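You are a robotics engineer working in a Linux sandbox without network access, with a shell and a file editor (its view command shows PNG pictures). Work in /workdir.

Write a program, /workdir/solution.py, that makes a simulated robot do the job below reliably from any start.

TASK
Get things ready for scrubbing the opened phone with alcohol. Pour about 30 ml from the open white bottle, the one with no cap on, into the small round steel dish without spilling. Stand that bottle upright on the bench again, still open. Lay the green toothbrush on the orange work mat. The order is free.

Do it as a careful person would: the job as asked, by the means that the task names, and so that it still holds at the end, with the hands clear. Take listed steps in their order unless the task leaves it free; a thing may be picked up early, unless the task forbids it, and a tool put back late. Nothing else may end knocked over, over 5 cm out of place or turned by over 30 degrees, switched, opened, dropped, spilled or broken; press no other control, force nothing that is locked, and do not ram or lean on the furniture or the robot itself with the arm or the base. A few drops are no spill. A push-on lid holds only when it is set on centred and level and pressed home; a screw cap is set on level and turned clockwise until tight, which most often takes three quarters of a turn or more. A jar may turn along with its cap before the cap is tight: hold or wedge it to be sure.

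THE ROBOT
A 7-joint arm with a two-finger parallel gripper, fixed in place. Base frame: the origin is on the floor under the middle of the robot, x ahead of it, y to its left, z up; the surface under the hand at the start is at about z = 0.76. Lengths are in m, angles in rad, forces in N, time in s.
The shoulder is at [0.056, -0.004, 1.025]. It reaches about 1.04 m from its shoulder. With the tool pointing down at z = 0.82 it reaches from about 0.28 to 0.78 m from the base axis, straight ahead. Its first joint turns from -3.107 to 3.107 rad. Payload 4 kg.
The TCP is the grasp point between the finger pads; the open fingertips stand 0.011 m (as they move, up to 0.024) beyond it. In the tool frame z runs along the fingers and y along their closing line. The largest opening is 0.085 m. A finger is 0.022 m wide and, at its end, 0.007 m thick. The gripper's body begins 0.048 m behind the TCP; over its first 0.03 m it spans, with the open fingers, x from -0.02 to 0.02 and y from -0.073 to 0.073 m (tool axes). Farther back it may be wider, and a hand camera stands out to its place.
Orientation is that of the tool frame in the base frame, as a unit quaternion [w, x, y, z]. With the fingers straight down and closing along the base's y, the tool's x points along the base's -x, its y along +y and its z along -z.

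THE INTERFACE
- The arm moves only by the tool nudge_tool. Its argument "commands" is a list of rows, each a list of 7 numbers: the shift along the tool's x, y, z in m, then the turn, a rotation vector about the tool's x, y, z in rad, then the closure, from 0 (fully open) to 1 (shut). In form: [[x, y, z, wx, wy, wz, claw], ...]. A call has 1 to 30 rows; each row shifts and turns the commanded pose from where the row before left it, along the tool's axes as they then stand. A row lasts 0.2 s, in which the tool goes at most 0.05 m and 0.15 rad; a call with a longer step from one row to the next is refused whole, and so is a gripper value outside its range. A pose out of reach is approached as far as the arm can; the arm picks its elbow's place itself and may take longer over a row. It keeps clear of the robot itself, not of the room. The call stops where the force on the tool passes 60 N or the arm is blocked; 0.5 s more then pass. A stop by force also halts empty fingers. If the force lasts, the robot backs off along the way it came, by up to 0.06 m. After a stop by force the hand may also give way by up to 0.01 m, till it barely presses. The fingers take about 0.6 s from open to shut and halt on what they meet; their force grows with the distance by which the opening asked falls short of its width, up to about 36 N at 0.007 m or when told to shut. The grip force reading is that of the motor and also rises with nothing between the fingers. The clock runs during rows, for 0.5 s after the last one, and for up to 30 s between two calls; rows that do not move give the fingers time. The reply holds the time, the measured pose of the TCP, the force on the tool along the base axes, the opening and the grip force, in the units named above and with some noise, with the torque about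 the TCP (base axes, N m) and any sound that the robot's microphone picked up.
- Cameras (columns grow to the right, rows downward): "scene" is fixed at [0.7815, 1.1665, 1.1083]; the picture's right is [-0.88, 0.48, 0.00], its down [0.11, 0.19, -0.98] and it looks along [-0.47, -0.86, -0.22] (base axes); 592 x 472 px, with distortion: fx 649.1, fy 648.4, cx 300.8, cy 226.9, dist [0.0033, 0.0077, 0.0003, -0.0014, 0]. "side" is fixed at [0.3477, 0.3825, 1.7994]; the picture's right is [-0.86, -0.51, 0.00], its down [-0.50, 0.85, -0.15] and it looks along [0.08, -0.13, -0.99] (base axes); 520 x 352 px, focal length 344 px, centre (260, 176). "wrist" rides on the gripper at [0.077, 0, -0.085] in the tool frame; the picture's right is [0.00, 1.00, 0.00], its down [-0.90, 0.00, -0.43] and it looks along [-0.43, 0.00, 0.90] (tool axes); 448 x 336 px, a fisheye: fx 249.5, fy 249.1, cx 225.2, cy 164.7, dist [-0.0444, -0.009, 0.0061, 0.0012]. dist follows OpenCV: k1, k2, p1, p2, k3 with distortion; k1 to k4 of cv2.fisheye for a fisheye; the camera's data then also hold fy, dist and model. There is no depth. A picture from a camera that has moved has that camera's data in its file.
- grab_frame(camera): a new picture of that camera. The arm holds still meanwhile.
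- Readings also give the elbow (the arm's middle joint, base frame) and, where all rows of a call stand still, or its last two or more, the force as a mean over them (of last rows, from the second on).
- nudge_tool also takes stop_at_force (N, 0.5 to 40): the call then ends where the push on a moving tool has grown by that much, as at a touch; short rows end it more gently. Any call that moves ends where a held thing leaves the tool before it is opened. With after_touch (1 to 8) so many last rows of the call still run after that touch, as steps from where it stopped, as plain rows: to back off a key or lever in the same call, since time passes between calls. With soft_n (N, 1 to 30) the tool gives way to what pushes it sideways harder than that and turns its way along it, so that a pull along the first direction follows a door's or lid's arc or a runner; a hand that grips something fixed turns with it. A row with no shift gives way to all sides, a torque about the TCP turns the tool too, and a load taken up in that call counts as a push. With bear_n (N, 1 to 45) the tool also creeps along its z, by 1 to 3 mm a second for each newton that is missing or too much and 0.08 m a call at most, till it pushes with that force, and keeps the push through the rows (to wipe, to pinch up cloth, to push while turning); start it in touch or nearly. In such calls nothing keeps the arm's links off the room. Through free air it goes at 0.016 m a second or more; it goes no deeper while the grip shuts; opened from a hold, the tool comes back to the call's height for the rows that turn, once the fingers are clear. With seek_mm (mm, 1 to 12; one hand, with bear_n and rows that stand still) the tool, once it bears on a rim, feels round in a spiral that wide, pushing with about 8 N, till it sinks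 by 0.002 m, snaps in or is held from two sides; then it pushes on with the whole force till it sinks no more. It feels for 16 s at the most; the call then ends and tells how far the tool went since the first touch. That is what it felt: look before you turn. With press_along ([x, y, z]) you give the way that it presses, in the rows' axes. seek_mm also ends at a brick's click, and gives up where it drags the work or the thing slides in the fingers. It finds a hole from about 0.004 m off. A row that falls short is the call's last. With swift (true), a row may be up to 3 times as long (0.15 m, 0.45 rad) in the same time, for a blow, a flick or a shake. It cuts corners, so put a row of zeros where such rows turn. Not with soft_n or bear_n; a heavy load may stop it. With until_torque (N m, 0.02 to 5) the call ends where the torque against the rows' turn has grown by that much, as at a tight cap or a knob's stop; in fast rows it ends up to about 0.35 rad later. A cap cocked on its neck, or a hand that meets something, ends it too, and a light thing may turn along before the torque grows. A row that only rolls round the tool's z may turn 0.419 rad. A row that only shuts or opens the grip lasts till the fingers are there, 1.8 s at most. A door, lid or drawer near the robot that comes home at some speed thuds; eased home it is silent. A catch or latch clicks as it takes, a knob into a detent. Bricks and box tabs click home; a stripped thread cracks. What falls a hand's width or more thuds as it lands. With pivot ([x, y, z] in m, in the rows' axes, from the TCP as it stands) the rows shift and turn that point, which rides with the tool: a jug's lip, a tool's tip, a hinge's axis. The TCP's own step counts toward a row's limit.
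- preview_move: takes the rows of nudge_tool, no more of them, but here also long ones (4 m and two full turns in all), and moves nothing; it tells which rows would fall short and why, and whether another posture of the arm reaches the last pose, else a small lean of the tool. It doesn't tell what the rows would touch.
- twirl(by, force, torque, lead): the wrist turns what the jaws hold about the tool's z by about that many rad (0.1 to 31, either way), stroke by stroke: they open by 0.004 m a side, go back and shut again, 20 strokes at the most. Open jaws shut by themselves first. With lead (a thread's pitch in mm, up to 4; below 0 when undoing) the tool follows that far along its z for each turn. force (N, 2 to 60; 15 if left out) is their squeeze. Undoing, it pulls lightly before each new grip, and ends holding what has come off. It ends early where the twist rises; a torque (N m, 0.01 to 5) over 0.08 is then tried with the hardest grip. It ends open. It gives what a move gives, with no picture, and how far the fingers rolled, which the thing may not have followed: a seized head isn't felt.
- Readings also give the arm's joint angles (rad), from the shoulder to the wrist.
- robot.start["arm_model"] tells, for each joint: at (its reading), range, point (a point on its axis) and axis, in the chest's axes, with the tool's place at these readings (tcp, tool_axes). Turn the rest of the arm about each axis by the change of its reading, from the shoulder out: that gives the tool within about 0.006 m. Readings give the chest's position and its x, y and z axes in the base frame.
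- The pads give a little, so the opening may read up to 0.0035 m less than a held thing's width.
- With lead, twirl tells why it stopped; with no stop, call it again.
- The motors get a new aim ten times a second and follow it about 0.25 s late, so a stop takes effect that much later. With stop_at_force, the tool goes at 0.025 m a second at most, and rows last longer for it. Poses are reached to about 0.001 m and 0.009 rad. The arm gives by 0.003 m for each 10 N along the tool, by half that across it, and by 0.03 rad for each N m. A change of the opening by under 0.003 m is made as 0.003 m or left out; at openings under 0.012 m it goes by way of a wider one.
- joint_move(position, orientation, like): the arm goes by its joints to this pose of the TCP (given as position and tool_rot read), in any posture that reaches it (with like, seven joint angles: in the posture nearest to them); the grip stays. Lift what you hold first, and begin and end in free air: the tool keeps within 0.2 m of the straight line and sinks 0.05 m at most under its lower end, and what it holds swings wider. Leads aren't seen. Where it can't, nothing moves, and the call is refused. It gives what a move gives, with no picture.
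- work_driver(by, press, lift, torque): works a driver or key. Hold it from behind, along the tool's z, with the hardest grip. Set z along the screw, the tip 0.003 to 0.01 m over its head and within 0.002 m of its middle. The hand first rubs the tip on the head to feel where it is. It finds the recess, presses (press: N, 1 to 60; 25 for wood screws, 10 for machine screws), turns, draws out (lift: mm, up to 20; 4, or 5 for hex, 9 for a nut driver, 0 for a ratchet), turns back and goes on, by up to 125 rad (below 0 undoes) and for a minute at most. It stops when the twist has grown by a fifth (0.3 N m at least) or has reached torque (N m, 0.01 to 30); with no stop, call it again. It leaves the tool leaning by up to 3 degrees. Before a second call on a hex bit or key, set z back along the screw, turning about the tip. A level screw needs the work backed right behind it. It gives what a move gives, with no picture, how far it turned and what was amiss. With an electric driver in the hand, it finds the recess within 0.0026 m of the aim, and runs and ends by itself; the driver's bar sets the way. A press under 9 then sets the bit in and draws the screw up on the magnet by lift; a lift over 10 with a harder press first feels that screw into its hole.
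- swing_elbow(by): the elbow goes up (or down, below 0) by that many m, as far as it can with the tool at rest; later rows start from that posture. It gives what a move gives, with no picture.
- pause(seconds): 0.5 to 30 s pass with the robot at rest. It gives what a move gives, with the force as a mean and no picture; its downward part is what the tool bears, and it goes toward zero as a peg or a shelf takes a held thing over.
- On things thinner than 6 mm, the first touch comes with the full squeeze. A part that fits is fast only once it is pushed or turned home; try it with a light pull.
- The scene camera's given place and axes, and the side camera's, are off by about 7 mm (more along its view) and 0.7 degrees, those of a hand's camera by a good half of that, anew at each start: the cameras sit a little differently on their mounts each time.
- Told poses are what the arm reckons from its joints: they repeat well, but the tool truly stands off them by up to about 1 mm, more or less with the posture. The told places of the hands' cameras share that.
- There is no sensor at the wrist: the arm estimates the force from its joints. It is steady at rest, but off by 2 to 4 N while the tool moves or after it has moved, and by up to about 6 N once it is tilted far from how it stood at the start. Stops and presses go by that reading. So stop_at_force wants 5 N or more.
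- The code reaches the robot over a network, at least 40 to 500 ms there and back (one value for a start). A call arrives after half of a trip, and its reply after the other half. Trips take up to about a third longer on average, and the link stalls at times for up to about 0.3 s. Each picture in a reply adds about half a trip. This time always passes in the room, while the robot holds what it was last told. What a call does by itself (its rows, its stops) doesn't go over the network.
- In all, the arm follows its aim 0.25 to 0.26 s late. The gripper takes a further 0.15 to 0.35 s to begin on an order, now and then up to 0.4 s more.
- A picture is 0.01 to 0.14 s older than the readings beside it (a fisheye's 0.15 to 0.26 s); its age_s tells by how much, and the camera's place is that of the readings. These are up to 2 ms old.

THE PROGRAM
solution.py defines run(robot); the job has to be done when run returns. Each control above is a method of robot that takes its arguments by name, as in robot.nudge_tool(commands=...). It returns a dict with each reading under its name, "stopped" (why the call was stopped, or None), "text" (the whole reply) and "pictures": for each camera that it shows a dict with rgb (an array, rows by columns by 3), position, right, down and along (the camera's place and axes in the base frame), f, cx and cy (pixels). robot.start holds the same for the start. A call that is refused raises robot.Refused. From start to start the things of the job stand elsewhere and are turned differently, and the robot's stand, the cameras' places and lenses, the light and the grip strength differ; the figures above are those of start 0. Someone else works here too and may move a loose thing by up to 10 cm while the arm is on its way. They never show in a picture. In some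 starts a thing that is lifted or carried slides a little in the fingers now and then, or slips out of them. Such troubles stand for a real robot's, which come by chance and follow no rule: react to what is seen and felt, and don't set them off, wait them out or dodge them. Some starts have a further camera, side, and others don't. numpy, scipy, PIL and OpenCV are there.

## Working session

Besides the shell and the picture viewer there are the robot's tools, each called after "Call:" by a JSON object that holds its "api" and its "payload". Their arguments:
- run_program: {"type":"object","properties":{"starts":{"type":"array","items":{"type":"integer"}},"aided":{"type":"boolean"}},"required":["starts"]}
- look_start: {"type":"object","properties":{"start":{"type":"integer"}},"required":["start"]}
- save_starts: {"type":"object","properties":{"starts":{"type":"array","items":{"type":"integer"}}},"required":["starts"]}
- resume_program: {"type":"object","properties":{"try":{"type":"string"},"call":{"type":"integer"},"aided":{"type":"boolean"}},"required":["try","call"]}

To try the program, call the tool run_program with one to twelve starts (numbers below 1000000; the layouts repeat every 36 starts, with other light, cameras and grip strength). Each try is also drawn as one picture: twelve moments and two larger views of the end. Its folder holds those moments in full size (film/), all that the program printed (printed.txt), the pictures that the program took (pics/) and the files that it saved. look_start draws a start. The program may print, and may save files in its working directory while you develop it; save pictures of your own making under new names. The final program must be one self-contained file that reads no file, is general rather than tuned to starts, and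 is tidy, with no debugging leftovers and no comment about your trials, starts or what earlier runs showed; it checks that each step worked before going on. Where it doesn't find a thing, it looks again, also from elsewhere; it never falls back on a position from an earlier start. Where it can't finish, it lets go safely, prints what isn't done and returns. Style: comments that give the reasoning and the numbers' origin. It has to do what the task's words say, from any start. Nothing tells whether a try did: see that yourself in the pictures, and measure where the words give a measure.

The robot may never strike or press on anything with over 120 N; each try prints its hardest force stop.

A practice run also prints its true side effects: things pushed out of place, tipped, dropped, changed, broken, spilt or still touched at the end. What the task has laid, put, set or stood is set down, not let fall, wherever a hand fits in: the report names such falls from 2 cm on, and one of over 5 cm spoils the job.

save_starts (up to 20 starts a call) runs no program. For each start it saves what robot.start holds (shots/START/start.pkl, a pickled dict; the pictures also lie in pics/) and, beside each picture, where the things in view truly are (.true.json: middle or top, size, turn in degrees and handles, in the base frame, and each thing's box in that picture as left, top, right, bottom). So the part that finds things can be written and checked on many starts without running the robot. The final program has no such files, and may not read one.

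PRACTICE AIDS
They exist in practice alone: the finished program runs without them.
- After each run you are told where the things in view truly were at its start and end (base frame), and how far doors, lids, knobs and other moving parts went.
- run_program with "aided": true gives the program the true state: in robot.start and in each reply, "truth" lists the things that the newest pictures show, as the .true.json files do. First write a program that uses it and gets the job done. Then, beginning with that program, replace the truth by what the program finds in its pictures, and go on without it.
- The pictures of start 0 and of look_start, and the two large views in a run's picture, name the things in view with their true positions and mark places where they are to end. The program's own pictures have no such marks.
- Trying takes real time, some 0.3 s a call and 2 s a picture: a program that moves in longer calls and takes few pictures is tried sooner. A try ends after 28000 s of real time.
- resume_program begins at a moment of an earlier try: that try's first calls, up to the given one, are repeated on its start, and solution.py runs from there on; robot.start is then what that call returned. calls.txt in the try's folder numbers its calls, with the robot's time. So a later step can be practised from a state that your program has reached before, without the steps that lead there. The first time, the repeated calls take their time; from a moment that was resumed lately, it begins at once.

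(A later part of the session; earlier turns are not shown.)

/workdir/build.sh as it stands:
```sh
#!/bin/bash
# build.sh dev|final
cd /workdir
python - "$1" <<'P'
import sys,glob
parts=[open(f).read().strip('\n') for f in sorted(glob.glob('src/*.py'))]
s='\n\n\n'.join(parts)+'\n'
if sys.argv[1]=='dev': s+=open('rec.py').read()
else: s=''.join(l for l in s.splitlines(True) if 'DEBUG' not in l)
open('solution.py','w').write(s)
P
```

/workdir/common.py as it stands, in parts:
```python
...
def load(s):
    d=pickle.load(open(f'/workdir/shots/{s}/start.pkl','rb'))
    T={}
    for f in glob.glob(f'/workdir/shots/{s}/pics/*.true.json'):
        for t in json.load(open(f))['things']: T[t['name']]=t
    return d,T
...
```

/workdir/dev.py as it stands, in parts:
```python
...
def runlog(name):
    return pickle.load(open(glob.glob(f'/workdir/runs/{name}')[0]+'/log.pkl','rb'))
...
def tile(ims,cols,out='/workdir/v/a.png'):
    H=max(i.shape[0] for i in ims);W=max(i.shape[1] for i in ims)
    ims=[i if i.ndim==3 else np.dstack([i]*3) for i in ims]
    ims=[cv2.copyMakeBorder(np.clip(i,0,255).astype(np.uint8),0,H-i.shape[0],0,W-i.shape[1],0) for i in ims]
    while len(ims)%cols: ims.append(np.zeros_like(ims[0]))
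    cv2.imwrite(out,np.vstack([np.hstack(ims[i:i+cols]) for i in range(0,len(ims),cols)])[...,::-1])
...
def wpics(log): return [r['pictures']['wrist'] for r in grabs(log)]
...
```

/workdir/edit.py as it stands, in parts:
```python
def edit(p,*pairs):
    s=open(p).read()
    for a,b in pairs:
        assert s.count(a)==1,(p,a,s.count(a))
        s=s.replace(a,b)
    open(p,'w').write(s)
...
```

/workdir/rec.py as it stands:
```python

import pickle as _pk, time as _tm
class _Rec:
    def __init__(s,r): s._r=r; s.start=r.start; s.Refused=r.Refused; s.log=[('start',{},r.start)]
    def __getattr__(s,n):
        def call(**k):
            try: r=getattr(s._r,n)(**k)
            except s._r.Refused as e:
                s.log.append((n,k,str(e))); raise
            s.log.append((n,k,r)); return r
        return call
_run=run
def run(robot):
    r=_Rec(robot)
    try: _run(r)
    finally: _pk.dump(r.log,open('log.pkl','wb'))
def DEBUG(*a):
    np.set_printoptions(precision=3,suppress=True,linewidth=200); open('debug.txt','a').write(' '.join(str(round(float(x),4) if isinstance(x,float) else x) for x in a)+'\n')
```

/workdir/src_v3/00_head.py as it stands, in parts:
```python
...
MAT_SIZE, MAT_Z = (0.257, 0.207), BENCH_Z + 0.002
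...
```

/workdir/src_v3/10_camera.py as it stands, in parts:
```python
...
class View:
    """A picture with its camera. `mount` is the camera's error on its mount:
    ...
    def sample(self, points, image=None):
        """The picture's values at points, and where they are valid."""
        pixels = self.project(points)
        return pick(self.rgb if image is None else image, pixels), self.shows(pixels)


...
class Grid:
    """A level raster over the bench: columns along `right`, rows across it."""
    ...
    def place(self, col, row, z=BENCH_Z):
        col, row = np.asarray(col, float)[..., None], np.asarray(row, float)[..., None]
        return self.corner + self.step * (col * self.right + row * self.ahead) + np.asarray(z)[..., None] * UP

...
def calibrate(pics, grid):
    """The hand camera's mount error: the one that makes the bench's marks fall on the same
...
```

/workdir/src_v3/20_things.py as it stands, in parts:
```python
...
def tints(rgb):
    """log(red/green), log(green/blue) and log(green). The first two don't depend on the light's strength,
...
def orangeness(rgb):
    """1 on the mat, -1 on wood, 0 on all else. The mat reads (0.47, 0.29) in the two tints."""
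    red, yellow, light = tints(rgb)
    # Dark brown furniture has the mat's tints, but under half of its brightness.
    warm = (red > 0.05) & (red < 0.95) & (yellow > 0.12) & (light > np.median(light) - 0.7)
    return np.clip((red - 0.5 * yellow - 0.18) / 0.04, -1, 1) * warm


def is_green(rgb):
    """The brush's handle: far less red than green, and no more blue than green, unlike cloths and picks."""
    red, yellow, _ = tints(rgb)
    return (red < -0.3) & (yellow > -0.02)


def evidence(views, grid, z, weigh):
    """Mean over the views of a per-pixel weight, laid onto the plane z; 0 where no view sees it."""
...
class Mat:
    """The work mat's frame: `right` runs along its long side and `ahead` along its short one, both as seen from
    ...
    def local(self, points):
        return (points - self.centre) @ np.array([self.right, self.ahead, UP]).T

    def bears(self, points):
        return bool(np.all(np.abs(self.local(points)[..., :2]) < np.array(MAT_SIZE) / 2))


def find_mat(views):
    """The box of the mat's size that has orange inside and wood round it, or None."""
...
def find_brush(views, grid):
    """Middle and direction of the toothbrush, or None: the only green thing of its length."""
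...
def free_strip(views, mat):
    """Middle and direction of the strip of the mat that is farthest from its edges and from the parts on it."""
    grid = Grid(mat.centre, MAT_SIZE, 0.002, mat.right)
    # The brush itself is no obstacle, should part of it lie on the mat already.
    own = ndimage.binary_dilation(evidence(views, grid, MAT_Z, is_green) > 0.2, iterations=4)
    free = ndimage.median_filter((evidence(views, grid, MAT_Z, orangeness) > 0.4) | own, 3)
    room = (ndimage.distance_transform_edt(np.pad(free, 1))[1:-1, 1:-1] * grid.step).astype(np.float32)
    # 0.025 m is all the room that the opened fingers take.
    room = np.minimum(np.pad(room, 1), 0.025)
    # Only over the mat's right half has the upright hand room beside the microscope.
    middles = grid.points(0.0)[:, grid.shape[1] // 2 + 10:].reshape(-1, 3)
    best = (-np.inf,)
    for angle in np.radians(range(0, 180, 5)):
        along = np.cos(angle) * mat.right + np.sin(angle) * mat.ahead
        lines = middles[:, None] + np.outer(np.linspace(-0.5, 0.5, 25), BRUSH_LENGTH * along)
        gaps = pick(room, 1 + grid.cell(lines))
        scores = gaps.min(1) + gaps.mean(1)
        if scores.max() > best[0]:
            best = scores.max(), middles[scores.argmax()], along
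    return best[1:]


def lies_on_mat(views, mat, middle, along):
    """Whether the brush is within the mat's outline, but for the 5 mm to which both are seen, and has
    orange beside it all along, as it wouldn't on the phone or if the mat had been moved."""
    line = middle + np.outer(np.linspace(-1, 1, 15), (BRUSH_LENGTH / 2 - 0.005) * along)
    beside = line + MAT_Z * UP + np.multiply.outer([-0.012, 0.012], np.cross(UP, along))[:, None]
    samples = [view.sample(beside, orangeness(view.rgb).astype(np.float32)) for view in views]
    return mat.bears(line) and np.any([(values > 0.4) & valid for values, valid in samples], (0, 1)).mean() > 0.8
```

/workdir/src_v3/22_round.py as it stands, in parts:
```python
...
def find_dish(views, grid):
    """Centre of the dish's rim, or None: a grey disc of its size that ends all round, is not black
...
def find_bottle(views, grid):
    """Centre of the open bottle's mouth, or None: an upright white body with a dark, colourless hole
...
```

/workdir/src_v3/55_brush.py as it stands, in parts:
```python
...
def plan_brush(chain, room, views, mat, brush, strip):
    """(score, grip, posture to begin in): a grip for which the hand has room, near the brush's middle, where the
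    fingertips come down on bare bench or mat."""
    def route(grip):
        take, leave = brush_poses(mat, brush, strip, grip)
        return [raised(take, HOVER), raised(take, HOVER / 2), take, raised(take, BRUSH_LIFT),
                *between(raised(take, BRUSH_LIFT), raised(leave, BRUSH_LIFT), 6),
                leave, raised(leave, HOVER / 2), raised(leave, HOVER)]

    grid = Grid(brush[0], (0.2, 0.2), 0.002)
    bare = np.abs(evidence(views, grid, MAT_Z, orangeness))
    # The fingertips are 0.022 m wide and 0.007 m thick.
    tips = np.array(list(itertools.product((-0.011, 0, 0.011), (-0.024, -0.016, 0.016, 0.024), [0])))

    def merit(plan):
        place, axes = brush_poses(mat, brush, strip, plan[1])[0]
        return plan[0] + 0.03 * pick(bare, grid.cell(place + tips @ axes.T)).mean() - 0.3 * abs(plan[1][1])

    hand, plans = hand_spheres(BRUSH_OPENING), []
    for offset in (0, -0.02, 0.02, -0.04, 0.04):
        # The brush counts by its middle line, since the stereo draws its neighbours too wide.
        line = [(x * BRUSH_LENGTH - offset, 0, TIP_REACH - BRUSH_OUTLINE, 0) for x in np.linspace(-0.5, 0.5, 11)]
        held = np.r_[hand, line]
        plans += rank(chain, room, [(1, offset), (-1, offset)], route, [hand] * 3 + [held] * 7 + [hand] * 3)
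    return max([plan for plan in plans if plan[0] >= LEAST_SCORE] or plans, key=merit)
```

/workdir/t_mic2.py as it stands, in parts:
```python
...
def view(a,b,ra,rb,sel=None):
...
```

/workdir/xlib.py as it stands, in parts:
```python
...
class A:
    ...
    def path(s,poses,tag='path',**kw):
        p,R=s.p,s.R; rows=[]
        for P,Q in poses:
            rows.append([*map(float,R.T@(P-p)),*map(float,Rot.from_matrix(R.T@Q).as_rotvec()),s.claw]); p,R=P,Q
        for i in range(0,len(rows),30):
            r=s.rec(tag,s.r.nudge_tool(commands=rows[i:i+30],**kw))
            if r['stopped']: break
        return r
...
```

Call:
{"api": "run_program", "payload": {"starts": [2020,2021,2022,2023,2024,2025,2026,2027]}}

```text
start 2020: the program ran to its end; ended at 178 s after 131 calls; force stops 0; side effects: none; picture: runs/031_start2020/film.png
truly, at the start (base frame, m): alcohol refill bottle middle [0.549, 0.393, 0.817], turned -104.0 degrees; steel dish middle [0.47, 0.48, 0.771], turned 38.0 degrees; repair bench top [0.594, 0.466, 0.76], turned -45.0 degrees; cleaning toothbrush middle [0.374, 0.301, 0.766], turned -109.0 degrees; silicone work mat middle [0.25, 0.414, 0.761], turned -47.0 degrees; small display middle [0.49, 0.006, 0.761], turned -44.0 degrees; button phone board middle [0.46, 0.167, 0.768], turned -51.0 degrees; button phone housing middle [0.441, 0.176, 0.763], turned -62.0 degrees; bath start button middle [0.579, -0.14, 0.81], slid to -0.0 (shut 0.0, open 0.002); syringe plunger middle [0.438, 0.228, 0.771], slid to 0.0 (shut 0.0, open 0.019); heating plate dial middle [0.7, 0.001, 0.821], turned to 0.0 degrees (shut 0.0, open 180.0); foam gasket middle [0.426, 0.213, 0.76], turned -64.0 degrees; cotton scrap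 middle [0.323, 0.181, 0.761]; flux syringe middle [0.504, 0.261, 0.77], turned 27.0 degrees; bath lid middle [0.659, -0.17, 0.848], turned to -0.0 degrees (shut 0.0, open 100.0); ultrasonic bath middle [0.645, -0.157, 0.802], turned -135.0 degrees
truly, at the end (base frame, m): alcohol refill bottle middle [0.549, 0.392, 0.817], turned -95.0 degrees; steel dish middle [0.47, 0.48, 0.771], turned 38.0 degrees; repair bench top [0.594, 0.466, 0.76], turned -45.0 degrees; cleaning toothbrush middle [0.299, 0.362, 0.767], turned -112.0 degrees; silicone work mat middle [0.25, 0.414, 0.761], turned -47.0 degrees; charging board middle [0.303, 0.306, 0.763], turned -117.0 degrees; phone main board middle [0.253, 0.399, 0.763], turned -28.0 degrees; zoom knob middle [0.142, 0.419, 1.045], turned to 0.0 degrees (shut 0.0, open 270.0); tin lid middle [0.379, 0.461, 0.77], turned -45.0 degrees; focus knob middle [0.264, 0.573, 0.995], turned to -2.5 degrees (shut -180.0, open 180.0); solder paste tin middle [0.379, 0.461, 0.766], turned -45.0 degrees; microscope head middle [0.133, 0.49, 1.034], slid to -0.0003 (shut -0.02, open 0.02); phone battery middle [0.203, 0.477, 0.766], turned -51.0 degrees; opened phone middle [0.191, 0.467, 0.765], turned -51.0 degrees; spout cap middle [0.399, 0.584, 0.867], turned -45.0 degrees; cotton scrap middle [0.323, 0.181, 0.761]
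truly, parts that move: bath start button slides from 0 (shut) to 2 (open) mm: -0 at the start, -0 to -0 on the way, -0 at the end; syringe plunger slides from 0 (shut) to 19 (open) mm: 0 at the start, 0 to 0 on the way, 0 at the end; heating plate dial turns from 0 (shut) to 180 (open) degrees: 0 at the start, 0 to 0 on the way, 0 at the end; bath lid turns from 0 (shut) to 100 (open) degrees: -0 at the start, -0 to -0 on the way, -0 at the end; zoom knob turns from 0 (shut) to 270 (open) degrees: 0 at the start, 0 to 0 on the way, 0 at the end; microscope head slides from -20 (shut) to 20 (open) mm: -0.3 at the start, -0.3 to -0.3 on the way, -0.3 at the end; heating plate button slides from 0 (shut) to 2 (open) mm: -0 at the start, -0 to -0 on the way, -0 at the end; focus knob turns from -180 (shut) to 180 (open) degrees: -2.5 at the start, -2.5 to -2.5 on the way, -2.5 at the end
The bottle has slid in the fingers; it is set down and taken anew.
Poured 29 ml into the dish; the bottle stands on the bench again.
The toothbrush lies on the mat.

start 2021: the program ran to its end; ended at 170 s after 139 calls; force stops 0; side effects: none; picture: runs/031_start2021/film.png
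truly, at the start (base frame, m): alcohol refill bottle middle [0.668, 0.36, 0.817], turned -139.0 degrees; steel dish middle [0.519, 0.509, 0.771], turned -22.0 degrees; repair bench top [0.665, 0.466, 0.76], turned -45.0 degrees; cleaning toothbrush middle [0.444, 0.301, 0.766], turned -109.0 degrees; silicone work mat middle [0.321, 0.414, 0.761], turned -47.0 degrees; cotton scrap middle [0.394, 0.181, 0.761]; button phone board middle [0.531, 0.167, 0.768], turned -51.0 degrees; button phone housing middle [0.512, 0.176, 0.763], turned -62.0 degrees; syringe plunger middle [0.509, 0.228, 0.771], slid to 0.0 (shut 0.0, open 0.019); foam gasket middle [0.496, 0.213, 0.76], turned -64.0 degrees; small display middle [0.561, 0.006, 0.761], turned -44.0 degrees; flux syringe middle [0.575, 0.261, 0.77], turned 27.0 degrees; zoom knob middle [0.213, 0.419, 1.045], turned to 0.0 degrees (shut 0.0, open 270.0); charging board middle [0.374, 0.306, 0.763], turned -117.0 degrees; plastic opening wedge middle [0.567, 0.293, 0.762], turned -57.0 degrees; heating plate dial middle [0.77, 0.001, 0.821], turned to 0.0 degrees (shut 0.0, open 180.0)
truly, at the end (base frame, m): alcohol refill bottle middle [0.668, 0.361, 0.817], turned -140.0 degrees; steel dish middle [0.519, 0.509, 0.771], turned -22.0 degrees; repair bench top [0.665, 0.466, 0.76], turned -45.0 degrees; cleaning toothbrush middle [0.372, 0.359, 0.767], turned -117.0 degrees; silicone work mat middle [0.321, 0.414, 0.761], turned -47.0 degrees; charging board middle [0.374, 0.306, 0.763], turned -117.0 degrees; phone main board middle [0.324, 0.399, 0.763], turned -28.0 degrees; zoom knob middle [0.213, 0.419, 1.045], turned to 0.0 degrees (shut 0.0, open 270.0); tin lid middle [0.449, 0.461, 0.77], turned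 -45.0 degrees; focus knob middle [0.335, 0.573, 0.995], turned to -2.5 degrees (shut -180.0, open 180.0); solder paste tin middle [0.449, 0.461, 0.766], turned -45.0 degrees; microscope head middle [0.203, 0.49, 1.034], slid to -0.0003 (shut -0.02, open 0.02); phone battery middle [0.274, 0.478, 0.766], turned -51.0 degrees; opened phone middle [0.262, 0.467, 0.765], turned -51.0 degrees; cotton scrap middle [0.394, 0.181, 0.761]; syringe plunger middle [0.509, 0.228, 0.771], slid to 0.0 (shut 0.0, open 0.019)
truly, parts that move: syringe plunger slides from 0 (shut) to 19 (open) mm: 0 at the start, 0 to 0 on the way, 0 at the end; zoom knob turns from 0 (shut) to 270 (open) degrees: 0 at the start, 0 to 0 on the way, 0 at the end; heating plate dial turns from 0 (shut) to 180 (open) degrees: 0 at the start, 0 to 0 on the way, 0 at the end; microscope head slides from -20 (shut) to 20 (open) mm: -0.3 at the start, -0.3 to -0.3 on the way, -0.3 at the end; focus knob turns from -180 (shut) to 180 (open) degrees: -2.5 at the start, -2.5 to -2.5 on the way, -2.5 at the end; heating plate button slides from 0 (shut) to 2 (open) mm: -0 at the start, -0 to -0 on the way, -0 at the end; bottle side slides from 0 (shut) to 5 (open) mm: -0 at the start, -0 to -0 on the way, -0 at the end
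Poured 30 ml into the dish; the bottle stands on the bench again.
The toothbrush lies on the mat.

start 2022: the program ran to its end; ended at 202 s after 128 calls; force stops 0; side effects: none; picture: runs/031_start2022/film.png
truly, at the start (base frame, m): alcohol refill bottle middle [0.69, 0.331, 0.817], turned 94.0 degrees; steel dish middle [0.544, 0.474, 0.771], turned -45.0 degrees; repair bench top [0.701, 0.431, 0.76], turned -45.0 degrees; cleaning toothbrush middle [0.48, 0.265, 0.766], turned -109.0 degrees; silicone work mat middle [0.356, 0.378, 0.761], turned -47.0 degrees; zoom knob middle [0.248, 0.384, 1.045], turned to 0.0 degrees (shut 0.0, open 270.0); microscope head middle [0.239, 0.455, 1.034], slid to -0.0003 (shut -0.02, open 0.02); focus knob middle [0.37, 0.538, 0.995], turned to -2.5 degrees (shut -180.0, open 180.0); microscope boom middle [0.28, 0.597, 0.987], turned to -0.0 degrees (shut 0.0, open 40.0); red usb plug middle [0.153, 0.523, 1.176], turned -45.0 degrees; cream usb plug middle [0.12, 0.49, 1.176], turned -45.0 degrees; ring light lead middle [0.174, 0.541, 0.916]; white usb plug middle [0.168, 0.539, 1.176], turned -45.0 degrees; white usb plug middle [0.086, 0.471, 1.176], turned -45.0 degrees; phone main board middle [0.359, 0.364, 0.763], turned -28.0 degrees; opened phone middle [0.298, 0.432, 0.765], turned -51.0 degrees
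truly, at the end (base frame, m): alcohol refill bottle middle [0.69, 0.331, 0.817], turned 94.0 degrees; steel dish middle [0.544, 0.474, 0.771], turned -45.0 degrees; repair bench top [0.701, 0.431, 0.76], turned -45.0 degrees; cleaning toothbrush middle [0.405, 0.328, 0.767], turned -112.0 degrees; silicone work mat middle [0.356, 0.378, 0.761], turned -47.0 degrees; phone main board middle [0.359, 0.364, 0.763], turned -28.0 degrees; charging board middle [0.409, 0.27, 0.763], turned -117.0 degrees; tin lid middle [0.485, 0.425, 0.77], turned -45.0 degrees; focus knob middle [0.37, 0.538, 0.995], turned to -2.5 degrees (shut -180.0, open 180.0); solder paste tin middle [0.485, 0.425, 0.766], turned -45.0 degrees; microscope head middle [0.239, 0.455, 1.034], slid to -0.0003 (shut -0.02, open 0.02); phone battery middle [0.309, 0.442, 0.766], turned -51.0 degrees; opened phone middle [0.298, 0.432, 0.765], turned -51.0 degrees; spout cap middle [0.506, 0.548, 0.867], turned -45.0 degrees; cotton scrap middle [0.429, 0.145, 0.761]; syringe plunger middle [0.544, 0.192, 0.771], slid to 0.0 (shut 0.0, open 0.019)
truly, parts that move: zoom knob turns from 0 (shut) to 270 (open) degrees: 0 at the start, 0 to 0 on the way, 0 at the end; microscope head slides from -20 (shut) to 20 (open) mm: -0.3 at the start, -0.3 to -0.3 on the way, -0.3 at the end; focus knob turns from -180 (shut) to 180 (open) degrees: -2.5 at the start, -2.5 to -2.5 on the way, -2.5 at the end; microscope boom turns from 0 (shut) to 40 (open) degrees: -0 at the start, -0 to -0 on the way, -0 at the end; syringe plunger slides from 0 (shut) to 19 (open) mm: 0 at the start, 0 to 0 on the way, 0 at the end; heating plate dial turns from 0 (shut) to 180 (open) degrees: 0 at the start, 0 to 0 on the way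, 0 at the end; heating plate button slides from 0 (shut) to 2 (open) mm: -0 at the start, -0 to -0 on the way, -0 at the end; bottle side slides from 0 (shut) to 5 (open) mm: -0 at the start, -0 to -0 on the way, -0 at the end
Poured 30 ml into the dish; the bottle stands on the bench again.
The toothbrush lies on the mat.

start 2023: the program ran to its end; ended at 156 s after 115 calls; force stops 0; side effects: none; picture: runs/031_start2023/film.png
truly, at the start (base frame, m): alcohol refill bottle middle [0.584, -0.359, 0.817], turned 49.0 degrees; steel dish middle [0.545, -0.474, 0.771], turned -135.0 degrees; repair bench top [0.501, -0.63, 0.76], turned -135.0 degrees; cleaning toothbrush middle [0.336, -0.409, 0.766], turned 161.0 degrees; silicone work mat middle [0.449, -0.285, 0.761], turned -137.0 degrees; zoom knob middle [0.455, -0.177, 1.045], turned to 0.0 degrees (shut 0.0, open 270.0); microscope head middle [0.525, -0.168, 1.034], slid to -0.0003 (shut -0.02, open 0.02); short white charging lead middle [0.535, -0.007, 0.88]; ring light lead middle [0.611, -0.103, 0.916]; focus knob middle [0.608, -0.299, 0.995], turned to -2.5 degrees (shut -180.0, open 180.0); red charging lead middle [0.544, -0.058, 0.838]; long white charging lead middle [0.548, -0.065, 0.832]; microscope boom middle [0.668, -0.209, 0.987], turned to -0.0 degrees (shut 0.0, open 40.0); cream charging lead middle [0.537, -0.041, 0.806]; tweezers middle [0.547, -0.162, 0.763], turned -68.0 degrees; opened phone middle [0.503, -0.227, 0.765], turned -141.0 degrees
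truly, at the end (base frame, m): alcohol refill bottle middle [0.583, -0.359, 0.817], turned 52.0 degrees; steel dish middle [0.545, -0.474, 0.771], turned -135.0 degrees; repair bench top [0.501, -0.63, 0.76], turned -135.0 degrees; cleaning toothbrush middle [0.396, -0.333, 0.767], turned 158.0 degrees; silicone work mat middle [0.449, -0.285, 0.761], turned -137.0 degrees; zoom knob middle [0.455, -0.177, 1.045], turned to 0.0 degrees (shut 0.0, open 270.0); charging board middle [0.341, -0.338, 0.763], turned 153.0 degrees; phone main board middle [0.435, -0.289, 0.763], turned -118.0 degrees; tin lid middle [0.496, -0.414, 0.77], turned -135.0 degrees; focus knob middle [0.608, -0.299, 0.995], turned to -2.5 degrees (shut -180.0, open 180.0); microscope head middle [0.525, -0.168, 1.034], slid to -0.0003 (shut -0.02, open 0.02); solder paste tin middle [0.496, -0.414, 0.766], turned -135.0 degrees; phone battery middle [0.513, -0.239, 0.766], turned -141.0 degrees; opened phone middle [0.503, -0.227, 0.765], turned -141.0 degrees; cotton scrap middle [0.216, -0.358, 0.761]; spout cap middle [0.619, -0.435, 0.867], turned -135.0 degrees
truly, parts that move: zoom knob turns from 0 (shut) to 270 (open) degrees: 0 at the start, 0 to 0 on the way, 0 at the end; microscope head slides from -20 (shut) to 20 (open) mm: -0.3 at the start, -0.3 to -0.3 on the way, -0.3 at the end; focus knob turns from -180 (shut) to 180 (open) degrees: -2.5 at the start, -2.5 to -2.5 on the way, -2.5 at the end; microscope boom turns from 0 (shut) to 40 (open) degrees: -0 at the start, -0 to -0 on the way, -0 at the end; syringe plunger slides from 0 (shut) to 19 (open) mm: 0 at the start, 0 to 0 on the way, 0 at the end; heating plate dial turns from 0 (shut) to 180 (open) degrees: 0 at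 the start, 0 to 0 on the way, 0 at the end; bottle side slides from 0 (shut) to 5 (open) mm: -0 at the start, -0 to -0 on the way, -0 at the end; tweezers leg turns from 0 (shut) to 5 (open) degrees: -0 at the start, -0 to -0 on the way, -0 at the end
Poured 28 ml into the dish; the bottle stands on the bench again.
The toothbrush lies on the mat.

start 2024: the program ran to its end; ended at 149 s after 114 calls; force stops 0; side effects: none; picture: runs/031_start2024/film.png
truly, at the start (base frame, m): alcohol refill bottle middle [0.569, 0.518, 0.817], turned 132.0 degrees; steel dish middle [0.544, 0.615, 0.771], turned -45.0 degrees; repair bench top [0.701, 0.572, 0.76], turned -45.0 degrees; cleaning toothbrush middle [0.48, 0.407, 0.766], turned -109.0 degrees; silicone work mat middle [0.356, 0.52, 0.761], turned -47.0 degrees; small display middle [0.596, 0.112, 0.761], turned -44.0 degrees; large data plug middle [0.518, -0.1, 0.763], turned -45.0 degrees; small data plug middle [0.457, -0.161, 0.763], turned -45.0 degrees; bath lid middle [0.765, -0.065, 0.848], turned to -0.0 degrees (shut 0.0, open 100.0); black data lead middle [0.389, -0.031, 0.715]; button phone board middle [0.566, 0.273, 0.768], turned -51.0 degrees; button phone housing middle [0.547, 0.282, 0.763], turned -62.0 degrees; booster button middle [0.55, -0.192, 0.784], slid to -0.0 (shut 0.0, open 0.002); foam gasket middle [0.532, 0.319, 0.76], turned -64.0 degrees; syringe plunger middle [0.544, 0.333, 0.771], slid to 0.0 (shut 0.0, open 0.019); ultrasonic bath middle [0.751, -0.051, 0.802], turned -135.0 degrees
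truly, at the end (base frame, m): alcohol refill bottle middle [0.569, 0.518, 0.817], turned 127.0 degrees; steel dish middle [0.544, 0.615, 0.771], turned -45.0 degrees; repair bench top [0.701, 0.572, 0.76], turned -45.0 degrees; cleaning toothbrush middle [0.407, 0.466, 0.767], turned -118.0 degrees; silicone work mat middle [0.356, 0.52, 0.761], turned -47.0 degrees; charging board middle [0.409, 0.412, 0.763], turned -117.0 degrees; zoom knob middle [0.248, 0.525, 1.045], turned to 0.0 degrees (shut 0.0, open 270.0); phone main board middle [0.359, 0.505, 0.763], turned -28.0 degrees; tin lid middle [0.485, 0.566, 0.77], turned -45.0 degrees; microscope head middle [0.239, 0.596, 1.034], slid to -0.0003 (shut -0.02, open 0.02); solder paste tin middle [0.485, 0.566, 0.766], turned -45.0 degrees; focus knob middle [0.37, 0.679, 0.995], turned to -2.5 degrees (shut -180.0, open 180.0); phone battery middle [0.309, 0.583, 0.766], turned -51.0 degrees; opened phone middle [0.298, 0.573, 0.765], turned -51.0 degrees; syringe plunger middle [0.544, 0.333, 0.771], slid to 0.0 (shut 0.0, open 0.019); foam gasket middle [0.532, 0.319, 0.76], turned -64.0 degrees
truly, parts that move: bath lid turns from 0 (shut) to 100 (open) degrees: -0 at the start, -0 to -0 on the way, -0 at the end; booster button slides from 0 (shut) to 2 (open) mm: -0 at the start, -0 to -0 on the way, -0 at the end; syringe plunger slides from 0 (shut) to 19 (open) mm: 0 at the start, 0 to 0 on the way, 0 at the end; zoom knob turns from 0 (shut) to 270 (open) degrees: 0 at the start, 0 to 0 on the way, 0 at the end; microscope head slides from -20 (shut) to 20 (open) mm: -0.3 at the start, -0.3 to -0.3 on the way, -0.3 at the end; focus knob turns from -180 (shut) to 180 (open) degrees: -2.5 at the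 start, -2.5 to -2.5 on the way, -2.5 at the end; heating plate dial turns from 0 (shut) to 180 (open) degrees: 0 at the start, 0 to 0 on the way, 0 at the end; heating plate button slides from 0 (shut) to 2 (open) mm: -0 at the start, -0 to -0 on the way, -0 at the end
Poured 31 ml into the dish; the bottle stands on the bench again.
The toothbrush lies on the mat.

start 2025: the program ran to its end; ended at 195 s after 123 calls; force stops 0; side effects: none; picture: runs/031_start2025/film.png
truly, at the start (base frame, m): alcohol refill bottle middle [0.518, 0.415, 0.817], turned -141.0 degrees; steel dish middle [0.403, 0.545, 0.771], turned -45.0 degrees; repair bench top [0.559, 0.502, 0.76], turned -45.0 degrees; cleaning toothbrush middle [0.338, 0.336, 0.766], turned -109.0 degrees; silicone work mat middle [0.215, 0.449, 0.761], turned -47.0 degrees; zoom knob middle [0.107, 0.455, 1.045], turned to 0.0 degrees (shut 0.0, open 270.0); microscope head middle [0.097, 0.525, 1.034], slid to -0.0003 (shut -0.02, open 0.02); charging board middle [0.268, 0.341, 0.763], turned -117.0 degrees; cotton scrap middle [0.288, 0.216, 0.761]; focus knob middle [0.229, 0.608, 0.995], turned to -2.5 degrees (shut -180.0, open 180.0); syringe plunger middle [0.403, 0.263, 0.771], slid to 0.0 (shut 0.0, open 0.019); foam gasket middle [0.39, 0.249, 0.76], turned -64.0 degrees; button phone housing middle [0.405, 0.211, 0.763], turned -62.0 degrees; phone main board middle [0.218, 0.435, 0.763], turned -28.0 degrees; button phone board middle [0.425, 0.203, 0.768], turned -51.0 degrees; flux syringe middle [0.469, 0.296, 0.77], turned 27.0 degrees
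truly, at the end (base frame, m): alcohol refill bottle middle [0.519, 0.416, 0.817], turned -141.0 degrees; steel dish middle [0.403, 0.545, 0.771], turned -45.0 degrees; repair bench top [0.559, 0.502, 0.76], turned -45.0 degrees; cleaning toothbrush middle [0.206, 0.39, 0.771], turned 162.0 degrees; silicone work mat middle [0.215, 0.449, 0.761], turned -47.0 degrees; zoom knob middle [0.107, 0.455, 1.045], turned to 0.0 degrees (shut 0.0, open 270.0); phone main board middle [0.218, 0.435, 0.763], turned -28.0 degrees; charging board middle [0.268, 0.341, 0.763], turned -117.0 degrees; microscope head middle [0.097, 0.525, 1.034], slid to -0.0003 (shut -0.02, open 0.02); phone battery middle [0.168, 0.513, 0.766], turned -51.0 degrees; opened phone middle [0.156, 0.503, 0.765], turned -51.0 degrees; focus knob middle [0.229, 0.608, 0.995], turned to -2.5 degrees (shut -180.0, open 180.0); tin lid middle [0.343, 0.496, 0.77], turned -45.0 degrees; solder paste tin middle [0.343, 0.496, 0.766], turned -45.0 degrees; cotton scrap middle [0.288, 0.216, 0.761]; tweezers leg middle [0.091, 0.542, 0.763], turned to -0.0 degrees (shut 0.0, open 5.0)
truly, parts that move: zoom knob turns from 0 (shut) to 270 (open) degrees: 0 at the start, 0 to 0 on the way, 0 at the end; microscope head slides from -20 (shut) to 20 (open) mm: -0.3 at the start, -0.3 to -0.3 on the way, -0.3 at the end; focus knob turns from -180 (shut) to 180 (open) degrees: -2.5 at the start, -2.5 to -2.5 on the way, -2.5 at the end; syringe plunger slides from 0 (shut) to 19 (open) mm: 0 at the start, 0 to 0 on the way, 0 at the end; heating plate dial turns from 0 (shut) to 180 (open) degrees: 0 at the start, 0 to 0 on the way, 0 at the end; bottle side slides from 0 (shut) to 5 (open) mm: -0 at the start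, -0 to -0 on the way, -0 at the end; tweezers leg turns from 0 (shut) to 5 (open) degrees: -0 at the start, -0 to -0 on the way, -0 at the end
Poured 29 ml into the dish; the bottle stands on the bench again.
The toothbrush lies on the mat.

start 2026: the program ran to its end; ended at 180 s after 113 calls; force stops 0; side effects: none; picture: runs/031_start2026/film.png
truly, at the start (base frame, m): alcohol refill bottle middle [0.614, 0.466, 0.817], turned -91.0 degrees; steel dish middle [0.522, 0.574, 0.771], turned -130.0 degrees; repair bench top [0.63, 0.572, 0.76], turned -45.0 degrees; cleaning toothbrush middle [0.392, 0.379, 0.766], turned -100.0 degrees; silicone work mat middle [0.285, 0.52, 0.761], turned -47.0 degrees; syringe plunger middle [0.473, 0.334, 0.771], slid to 0.0 (shut 0.0, open 0.019); zoom knob middle [0.177, 0.525, 1.045], turned to 0.0 degrees (shut 0.0, open 270.0); charging board middle [0.338, 0.412, 0.763], turned -117.0 degrees; foam gasket middle [0.461, 0.319, 0.76], turned -64.0 degrees; button phone housing middle [0.476, 0.282, 0.763], turned -62.0 degrees; flux syringe middle [0.54, 0.367, 0.77], turned 27.0 degrees; button phone board middle [0.495, 0.273, 0.768], turned -51.0 degrees; plastic opening wedge middle [0.531, 0.399, 0.762], turned -57.0 degrees; phone main board middle [0.288, 0.505, 0.763], turned -28.0 degrees; microscope head middle [0.168, 0.596, 1.034], slid to -0.0003 (shut -0.02, open 0.02); tin lid middle [0.414, 0.567, 0.77], turned -45.0 degrees
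truly, at the end (base frame, m): alcohol refill bottle middle [0.615, 0.466, 0.817], turned -91.0 degrees; steel dish middle [0.522, 0.574, 0.771], turned -130.0 degrees; repair bench top [0.63, 0.572, 0.76], turned -45.0 degrees; cleaning toothbrush middle [0.338, 0.462, 0.767], turned -117.0 degrees; silicone work mat middle [0.285, 0.52, 0.761], turned -47.0 degrees; charging board middle [0.338, 0.412, 0.763], turned -117.0 degrees; phone main board middle [0.288, 0.505, 0.763], turned -28.0 degrees; zoom knob middle [0.177, 0.525, 1.045], turned to 0.0 degrees (shut 0.0, open 270.0); tin lid middle [0.414, 0.567, 0.77], turned -45.0 degrees; solder paste tin middle [0.414, 0.567, 0.766], turned -45.0 degrees; focus knob middle [0.299, 0.679, 0.995], turned to -2.5 degrees (shut -180.0, open 180.0); microscope head middle [0.168, 0.596, 1.034], slid to -0.0003 (shut -0.02, open 0.02); phone battery middle [0.239, 0.584, 0.766], turned -51.0 degrees; opened phone middle [0.227, 0.573, 0.765], turned -51.0 degrees; syringe plunger middle [0.473, 0.334, 0.771], slid to 0.0 (shut 0.0, open 0.019); spout cap middle [0.435, 0.69, 0.867], turned -45.0 degrees
truly, parts that move: syringe plunger slides from 0 (shut) to 19 (open) mm: 0 at the start, 0 to 0 on the way, 0 at the end; zoom knob turns from 0 (shut) to 270 (open) degrees: 0 at the start, 0 to 0 on the way, 0 at the end; microscope head slides from -20 (shut) to 20 (open) mm: -0.3 at the start, -0.3 to -0.3 on the way, -0.3 at the end; focus knob turns from -180 (shut) to 180 (open) degrees: -2.5 at the start, -2.5 to -2.5 on the way, -2.5 at the end; heating plate dial turns from 0 (shut) to 180 (open) degrees: 0 at the start, 0 to 0 on the way, 0 at the end; heating plate button slides from 0 (shut) to 2 (open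) mm: -0 at the start, -0 to -0 on the way, -0 at the end; bottle side slides from 0 (shut) to 5 (open) mm: -0 at the start, -0 to -0 on the way, -0 at the end; tweezers leg turns from 0 (shut) to 5 (open) degrees: -0 at the start, -0 to -0 on the way, -0 at the end
Poured 28 ml into the dish; the bottle stands on the bench again.
The toothbrush lies on the mat.

start 2027: the program ran to its end; ended at 166 s after 110 calls; force stops 0; side effects: none; picture: runs/031_start2027/film.png
truly, at the start (base frame, m): alcohol refill bottle middle [0.489, 0.448, 0.817], turned 30.0 degrees; steel dish middle [0.438, 0.509, 0.771], turned -45.0 degrees; repair bench top [0.595, 0.466, 0.76], turned -45.0 degrees; cleaning toothbrush middle [0.374, 0.301, 0.766], turned -109.0 degrees; silicone work mat middle [0.25, 0.413, 0.761], turned -47.0 degrees; white usb plug middle [-0.02, 0.506, 1.176], turned -45.0 degrees; cream usb plug middle [0.013, 0.525, 1.176], turned -45.0 degrees; zoom knob middle [0.142, 0.419, 1.045], turned to 0.0 degrees (shut 0.0, open 270.0); red usb plug middle [0.047, 0.559, 1.176], turned -45.0 degrees; white usb plug middle [0.062, 0.574, 1.176], turned -45.0 degrees; microscope head middle [0.133, 0.49, 1.034], slid to -0.0003 (shut -0.02, open 0.02); focus knob middle [0.264, 0.573, 0.995], turned to -2.5 degrees (shut -180.0, open 180.0); microscope boom middle [0.174, 0.633, 0.987], turned to -0.0 degrees (shut 0.0, open 40.0); ring light lead middle [0.068, 0.576, 0.916]; short white charging lead middle [-0.028, 0.5, 0.88]; red charging lead middle [0.022, 0.509, 0.838]
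truly, at the end (base frame, m): alcohol refill bottle middle [0.488, 0.447, 0.817], turned 30.0 degrees; steel dish middle [0.438, 0.509, 0.771], turned -45.0 degrees; repair bench top [0.595, 0.466, 0.76], turned -45.0 degrees; cleaning toothbrush middle [0.298, 0.358, 0.767], turned -112.0 degrees; silicone work mat middle [0.25, 0.413, 0.761], turned -47.0 degrees; charging board middle [0.303, 0.306, 0.763], turned -117.0 degrees; phone main board middle [0.253, 0.399, 0.763], turned -28.0 degrees; zoom knob middle [0.142, 0.419, 1.045], turned to 0.0 degrees (shut 0.0, open 270.0); tin lid middle [0.379, 0.46, 0.77], turned -45.0 degrees; focus knob middle [0.264, 0.573, 0.995], turned to -2.5 degrees (shut -180.0, open 180.0); microscope head middle [0.133, 0.49, 1.034], slid to -0.0003 (shut -0.02, open 0.02); phone battery middle [0.203, 0.477, 0.766], turned -51.0 degrees; opened phone middle [0.192, 0.467, 0.765], turned -51.0 degrees; cotton scrap middle [0.323, 0.181, 0.761]; spout cap middle [0.4, 0.583, 0.867], turned -45.0 degrees; syringe plunger middle [0.438, 0.227, 0.771], slid to 0.0 (shut 0.0, open 0.019)
truly, parts that move: zoom knob turns from 0 (shut) to 270 (open) degrees: 0 at the start, 0 to 0 on the way, 0 at the end; microscope head slides from -20 (shut) to 20 (open) mm: -0.3 at the start, -0.3 to -0.3 on the way, -0.3 at the end; focus knob turns from -180 (shut) to 180 (open) degrees: -2.5 at the start, -2.5 to -2.5 on the way, -2.5 at the end; microscope boom turns from 0 (shut) to 40 (open) degrees: -0 at the start, -0 to -0 on the way, -0 at the end; syringe plunger slides from 0 (shut) to 19 (open) mm: 0 at the start, 0 to 0 on the way, 0 at the end; heating plate dial turns from 0 (shut) to 180 (open) degrees: 0 at the start, 0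 to 0 on the way, 0 at the end; bottle side slides from 0 (shut) to 5 (open) mm: -0 at the start, -0 to -0 on the way, -0 at the end
Poured 28 ml into the dish; the bottle stands on the bench again.
The toothbrush lies on the mat.
```

```bash
cd /workdir && tail -6 runs/031_start2025/debug.txt && python - <<'EOF'
from dev import *
log=runlog('031_start2025')
P=wpics(log)
v=[View(P[i]) for i in (0,1,4,7)]
mat=find_mat(v)
mount=calibrate([P[i] for i in (0,1,4,7)],Grid(mat.place(.18,.13,0),(.62,.56),.00125,mat.right))[0]
views=[View(P[i],mount) for i in (0,1,4,7)]
mat=find_mat(views); print(mat.centre,mat.right)
grid = Grid(mat.centre, MAT_SIZE, 0.002, mat.right)
ev=evidence(views, grid, MAT_Z, orangeness)
print(free_strip(views,mat))
up=lambda a: cv2.resize(a[::-1].astype(np.float32),(420,336),interpolation=cv2.INTER_NEAREST)
tile([P[-1]['rgb'],up((ev+1)*127),up((ev>0.4)*255)]+[P[i]['rgb'] for i in (0,4,7)],3)
EOF
```

```text
level 0.8745 81.3772
brush 0.0258 (1, 0.02) [0.898 0.435 0.    1.636 0.    1.07  0.337]
travel 0.03 0.0215
gap 0.0112
gap 0.0109
laid None [ 0.    -0.     0.002]
[0.2145 0.4498 0.    ] [ 0.6761 -0.7368 -0.    ]
(array([0.2063, 0.3914, 0.    ]), array([ 0.9539, -0.3001, -0.    ]))
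```

View /workdir/v/a.png

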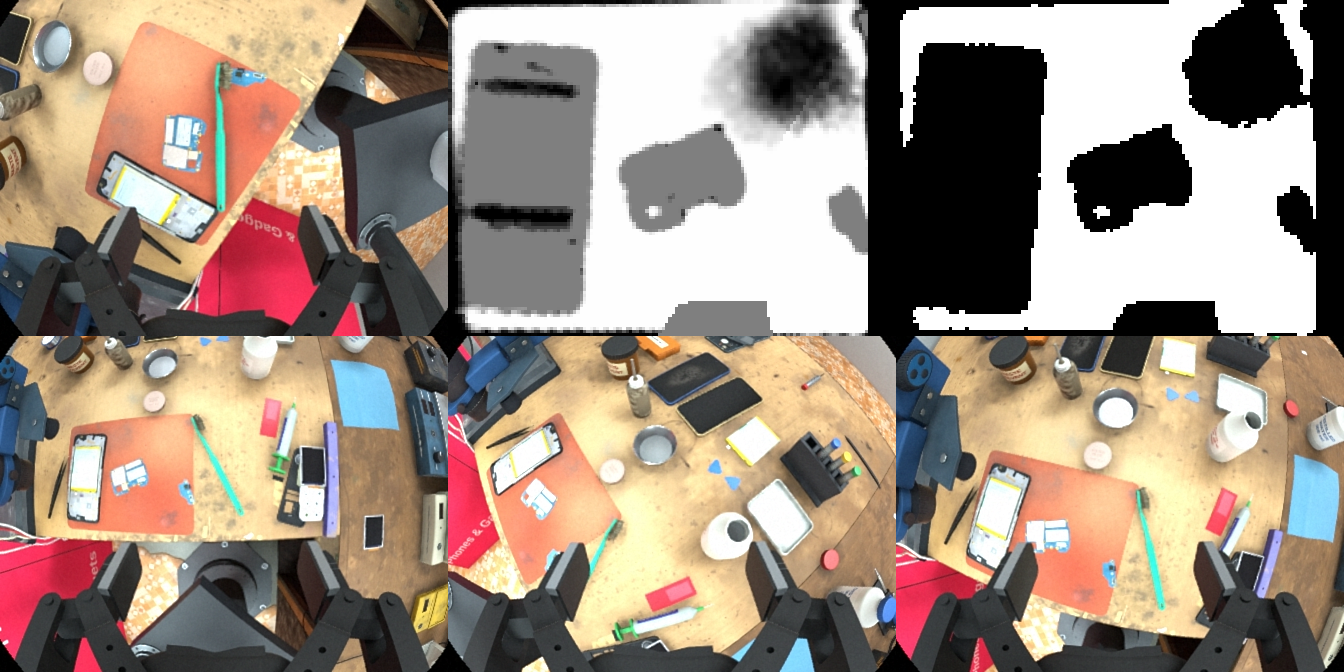

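```bash
cd /workdir && cat > t_strip.py <<'EOF'
from dev import *
import os
def DEBUG(*a): pass
cache=pickle.load(open('strip.pkl','rb')) if os.path.exists('strip.pkl') else {}
for d in sorted(glob.glob('runs/01[67]_start*')+glob.glob('runs/02[378]_start*')+glob.glob('runs/03[1-9]_start*')):
    if d in cache or not os.path.exists(d+'/log.pkl'): continue
    log=pickle.load(open(d+'/log.pkl','rb')); P=wpics(log)
    p4=[P[i] for i in (0,1,4,7)]
    mat=find_mat([View(p) for p in p4])
    mount=calibrate(p4,Grid(mat.place(.18,.13,0),(.62,.56),.00125,mat.right))[0]
    mat=find_mat([View(p,mount) for p in p4])
    cache[d]=(p4,mount,mat.centre,mat.right,P[-1])
pickle.dump(cache,open('strip.pkl','wb'))
ims=[]
for d,(p4,mount,c,r,last) in cache.items():
    views=[View(p,mount) for p in p4]; mat=Mat(c,r)
    m,a=free_strip(views,mat); a=a*np.sign(a@mat.ahead)
    b=find_brush([View(last,mount)],Grid(m,(0.3,0.3),0.0015))
    print(d[5:],np.round(1000*mat.local(m)[:2]),round(np.degrees(np.arctan2(a@mat.ahead,a@mat.right))),b and lies_on_mat([View(last,mount)],mat,*b),end=' | ')
EOF
python - <<'EOF'
from dev import *
log=runlog('031_start2025'); P=wpics(log)
for i,pts in ((0,[(175,100),(170,150),(120,110),(230,90),(230,60),(250,160)]),(7,[(225,165),(200,230),(130,160),(270,130)])):
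    rgb=P[i]['rgb']; r,y,l=tints(rgb)
    for x,yy in pts: print(i,(x,yy),rgb[yy-1:yy+2,x-1:x+2].mean((0,1)).round(),r[yy,x].round(2),y[yy,x].round(2),orangeness(rgb)[yy,x].round(2))
EOF
python t_strip.py
```

```text
0 (175, 100) [255. 199. 150.] 0.31 0.31 -0.65
0 (170, 150) [254. 146. 110.] 0.61 0.3 1.0
0 (120, 110) [233. 149. 119.] 0.49 0.26 1.0
0 (230, 90) [255. 251. 188.] 0.08 0.32 -1.0
0 (230, 60) [254. 223. 164.] 0.19 0.33 -1.0
0 (250, 160) [254. 233. 174.] 0.16 0.32 -1.0
7 (225, 165) [254. 201. 152.] 0.3 0.31 -0.89
7 (200, 230) [255. 145. 110.] 0.61 0.3 1.0
7 (130, 160) [182. 118.  97.] 0.48 0.22 1.0
7 (270, 130) [255. 234. 176.] 0.15 0.31 -1.0
016_start46 [74. -1.] 110 True | 016_start48 [68. -1.] 115 True | 016_start55 [70. -2.] 115 True | 016_start59 [69.  1.] 115 True | 016_start63 [70. -1.] 115 True | 017_start43 [70. -3.] 115 True | 017_start51 [72. -1.] 110 True | 017_start57 [72. -2.] 110 True | 017_start58 [70. -2.] 115 True | 017_start60 [79. -2.] 70 True | 017_start62 [73. -2.] 110 True | 017_start68 [70.  0.] 115 True | 017_start74 [70.  0.] 115 True | 023_start1009 [68.  0.] 115 True | 023_start1010 [61.  5.] 115 True | 023_start1028 [72. -1.] 110 True | 023_start1034 [73. -1.] 110 True | 023_start1046 [74. -1.] 110 True | 023_start14 [69. -1.] 115 True | 027_start2000 [74. -2.] 110 True | 027_start2001 [73. -1.] 110 True | 027_start2002 [74. -1.] 110 True | 027_start2003 [68.  1.] 115 True | 027_start2004 [67. -3.] 115 True | 027_start2005 [74. -1.] 110 True | 027_start2006 [70. -2.] 115 True | 027_start2007 [70.  1.] 115 True | 028_start2008 [67. -1.] 115 True | 028_start2009 [70.  1.] 115 True | 028_start2010 [68.  1.] 115 True | 028_start2011 [69.  1.] 115 True | 028_start2012 [70.  0.] 115 True | 028_start2013 [74. -2.] 110 True | 028_start2014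 [70. -2.] 115 True | 028_start2015 [68. -2.] 115 True | 028_start2016 [68. -2.] 115 True | 028_start2017 [70. -2.] 115 True | 028_start2018 [69.  1.] 115 True | 028_start2019 [69.  0.] 115 True | 031_start2020 [70. -2.] 115 True | 031_start2021 [72. -1.] 110 True | 031_start2022 [69.  1.] 115 True | 031_start2023 [70. -1.] 115 True | 031_start2024 [70. -4.] 115 True | 031_start2025 [ 38. -45.] 30 True | 031_start2026 [74. -1.] 110 True | 031_start2027 [69. -1.] 115 True | 
```

```bash
cd /workdir && python - <<'EOF'
from edit import *
edit('src/20_things.py',
('''def is_green(rgb):''','''def is_bare(rgb):
    """Mat or wood with nothing on it. This holds also where glare saturates the red and the mat reads as wood."""
    return orangeness(rgb) != 0


def is_green(rgb):'''),
("(evidence(views, grid, MAT_Z, orangeness) > 0.4) | own","(evidence(views, grid, MAT_Z, is_bare) > 0.6) | own"),
('''    """Whether the brush is within the mat's outline, but for the 5 mm to which both are seen, and has
    orange beside it all along, as it wouldn't on the phone or if the mat had been moved."""
''','''    """Whether the brush is within the mat's outline, but for the 5 mm to which both are seen. The surface beside it
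    has to be bare all along, unlike on the phone, and mostly orange, unlike where the mat has been taken away."""
'''),
('''    samples = [view.sample(beside, orangeness(view.rgb).astype(np.float32)) for view in views]
    return mat.bears(line) and np.any([(values > 0.4) & valid for values, valid in samples], (0, 1)).mean() > 0.8
''','''
    def share(weigh):
        samples = [view.sample(beside, weigh(view.rgb).astype(np.float32)) for view in views]
        return np.any([(values > 0.4) & valid for values, valid in samples], (0, 1)).mean()

    return mat.bears(line) and share(is_bare) > 0.8 and share(orangeness) > 0.4
'''))
edit('src/55_brush.py',("np.abs(evidence(views, grid, MAT_Z, orangeness))","evidence(views, grid, MAT_Z, is_bare)"))
EOF
python t_strip.py | tr '|' '\n' | awk '{print $2,$3,$4,$5,$6}' | sort | uniq -c | sort -k2 | tr '\n' ';'; cat > t_light.py <<'EOF'
from dev import *
S={}
def DEBUG(*a): S[a[0]]=a[1]
import dev; dev.DEBUG=DEBUG
cache=pickle.load(open('strip.pkl','rb'))
rows=[]
for d,(p4,mount,c,r,last) in cache.items():
    g=np.median(p4[2]['rgb'][:160,:,1]); rows.append((g,d))
rows.sort(); print([int(g) for g,d in rows])
def test(d,gain):
    p4,mount,c,r,last=cache[d]
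    views=[View({**p,'rgb':np.clip(p['rgb']*gain,0,255).astype(np.uint8)},mount) for p in p4]
    mat=find_mat(views)
    if mat is None: return 'NO MAT'
    grid=Grid(mat.place(0.17, 0.12, 0), (0.76, 0.66), 0.002, mat.right)
    b,di,br=find_bottle(views,grid),find_dish(views,grid),find_brush(views,grid)
    m,a=free_strip(views,mat)
    return mat.centre,b,di,br and br[0],m,S['bottle'],S['dish']
for sel,gains in ((rows[-5:],(1.1,1.2,1.35)),(rows[:3],(0.75,0.55))):
  for g,d in sel:
    ref=test(d,1); s='%s %d [%.2f %.2f]'%(d[5:],g,*ref[5:])
    for gain in gains:
        o=test(d,gain)
        s+=' | x%.2f '%gain+(o if isinstance(o,str) else ' '.join('--' if x is None else '%.0f'%(1000*np.linalg.norm(x-y)) for x,y in zip(o[:5],ref))+' [%.2f %.2f]'%o[5:])
    print(s)
EOF
python t_light.py
```

```text
      1     ;      1 [69. -1.] 110 True ;      1 [70. -2.] 110 True ;      3 [71. -1.] 110 True ;      1 [71. -2.] 110 True ;      9 [72. -1.] 110 True ;     11 [72. -2.] 110 True ;      3 [73. -1.] 110 True ;      1 [73. -2.] 110 True ;     11 [74. -1.] 110 True ;      5 [74. -2.] 110 True ;      1 [78. -1.] 70 True ;[76, 97, 97, 99, 100, 100, 101, 102, 103, 103, 105, 106, 106, 108, 109, 110, 112, 112, 112, 112, 112, 112, 113, 113, 113, 115, 115, 115, 115, 115, 118, 118, 118, 119, 123, 125, 126, 126, 127, 127, 127, 128, 128, 131, 135, 143, 174]
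027_start2004 128 [0.81 0.60] | x1.10 0 0 0 0 0 [0.81 0.60] | x1.20 0 0 0 1 0 [0.81 0.59] | x1.35 2 1 1 1 1 [0.82 0.55]
023_start1010 131 [0.77 0.57] | x1.10 2 1 1 0 5 [0.76 0.58] | x1.20 3 0 1 0 1 [0.78 0.57] | x1.35 6 1 1 0 6 [0.76 0.51]
031_start2027 135 [0.75 0.55] | x1.10 0 0 0 0 0 [0.75 0.54] | x1.20 0 0 0 0 0 [0.74 0.52] | x1.35 2 1 2 1 2 [0.73 0.52]
028_start2018 143 [0.87 0.60] | x1.10 0 0 0 0 0 [0.88 0.60] | x1.20 0 0 0 0 0 [0.88 0.60] | x1.35 4 1 1 0 3 [0.84 0.58]
031_start2025 174 [0.84 0.63] | x1.10 0 0 0 0 0 [0.83 0.64] | x1.20 1 2 1 0 3 [0.84 0.66] | x1.35 NO MAT
027_start2000 76 [0.78 0.62] | x0.75 0 3 0 0 0 [0.78 0.63] | x0.55 0 0 0 0 0 [0.77 0.64]
017_start57 97 [0.79 0.59] | x0.75 0 0 0 0 0 [0.79 0.60] | x0.55 0 0 0 0 0 [0.78 0.61]
027_start2007 97 [0.83 0.61] | x0.75 0 0 0 0 0 [0.83 0.62] | x0.55 0 0 2 0 0 [0.82 0.63]
```

```bash
cd /workdir && ./build.sh dev && rm -rf src_v4 && cp -r src src_v4
```

```text
(no output)
```

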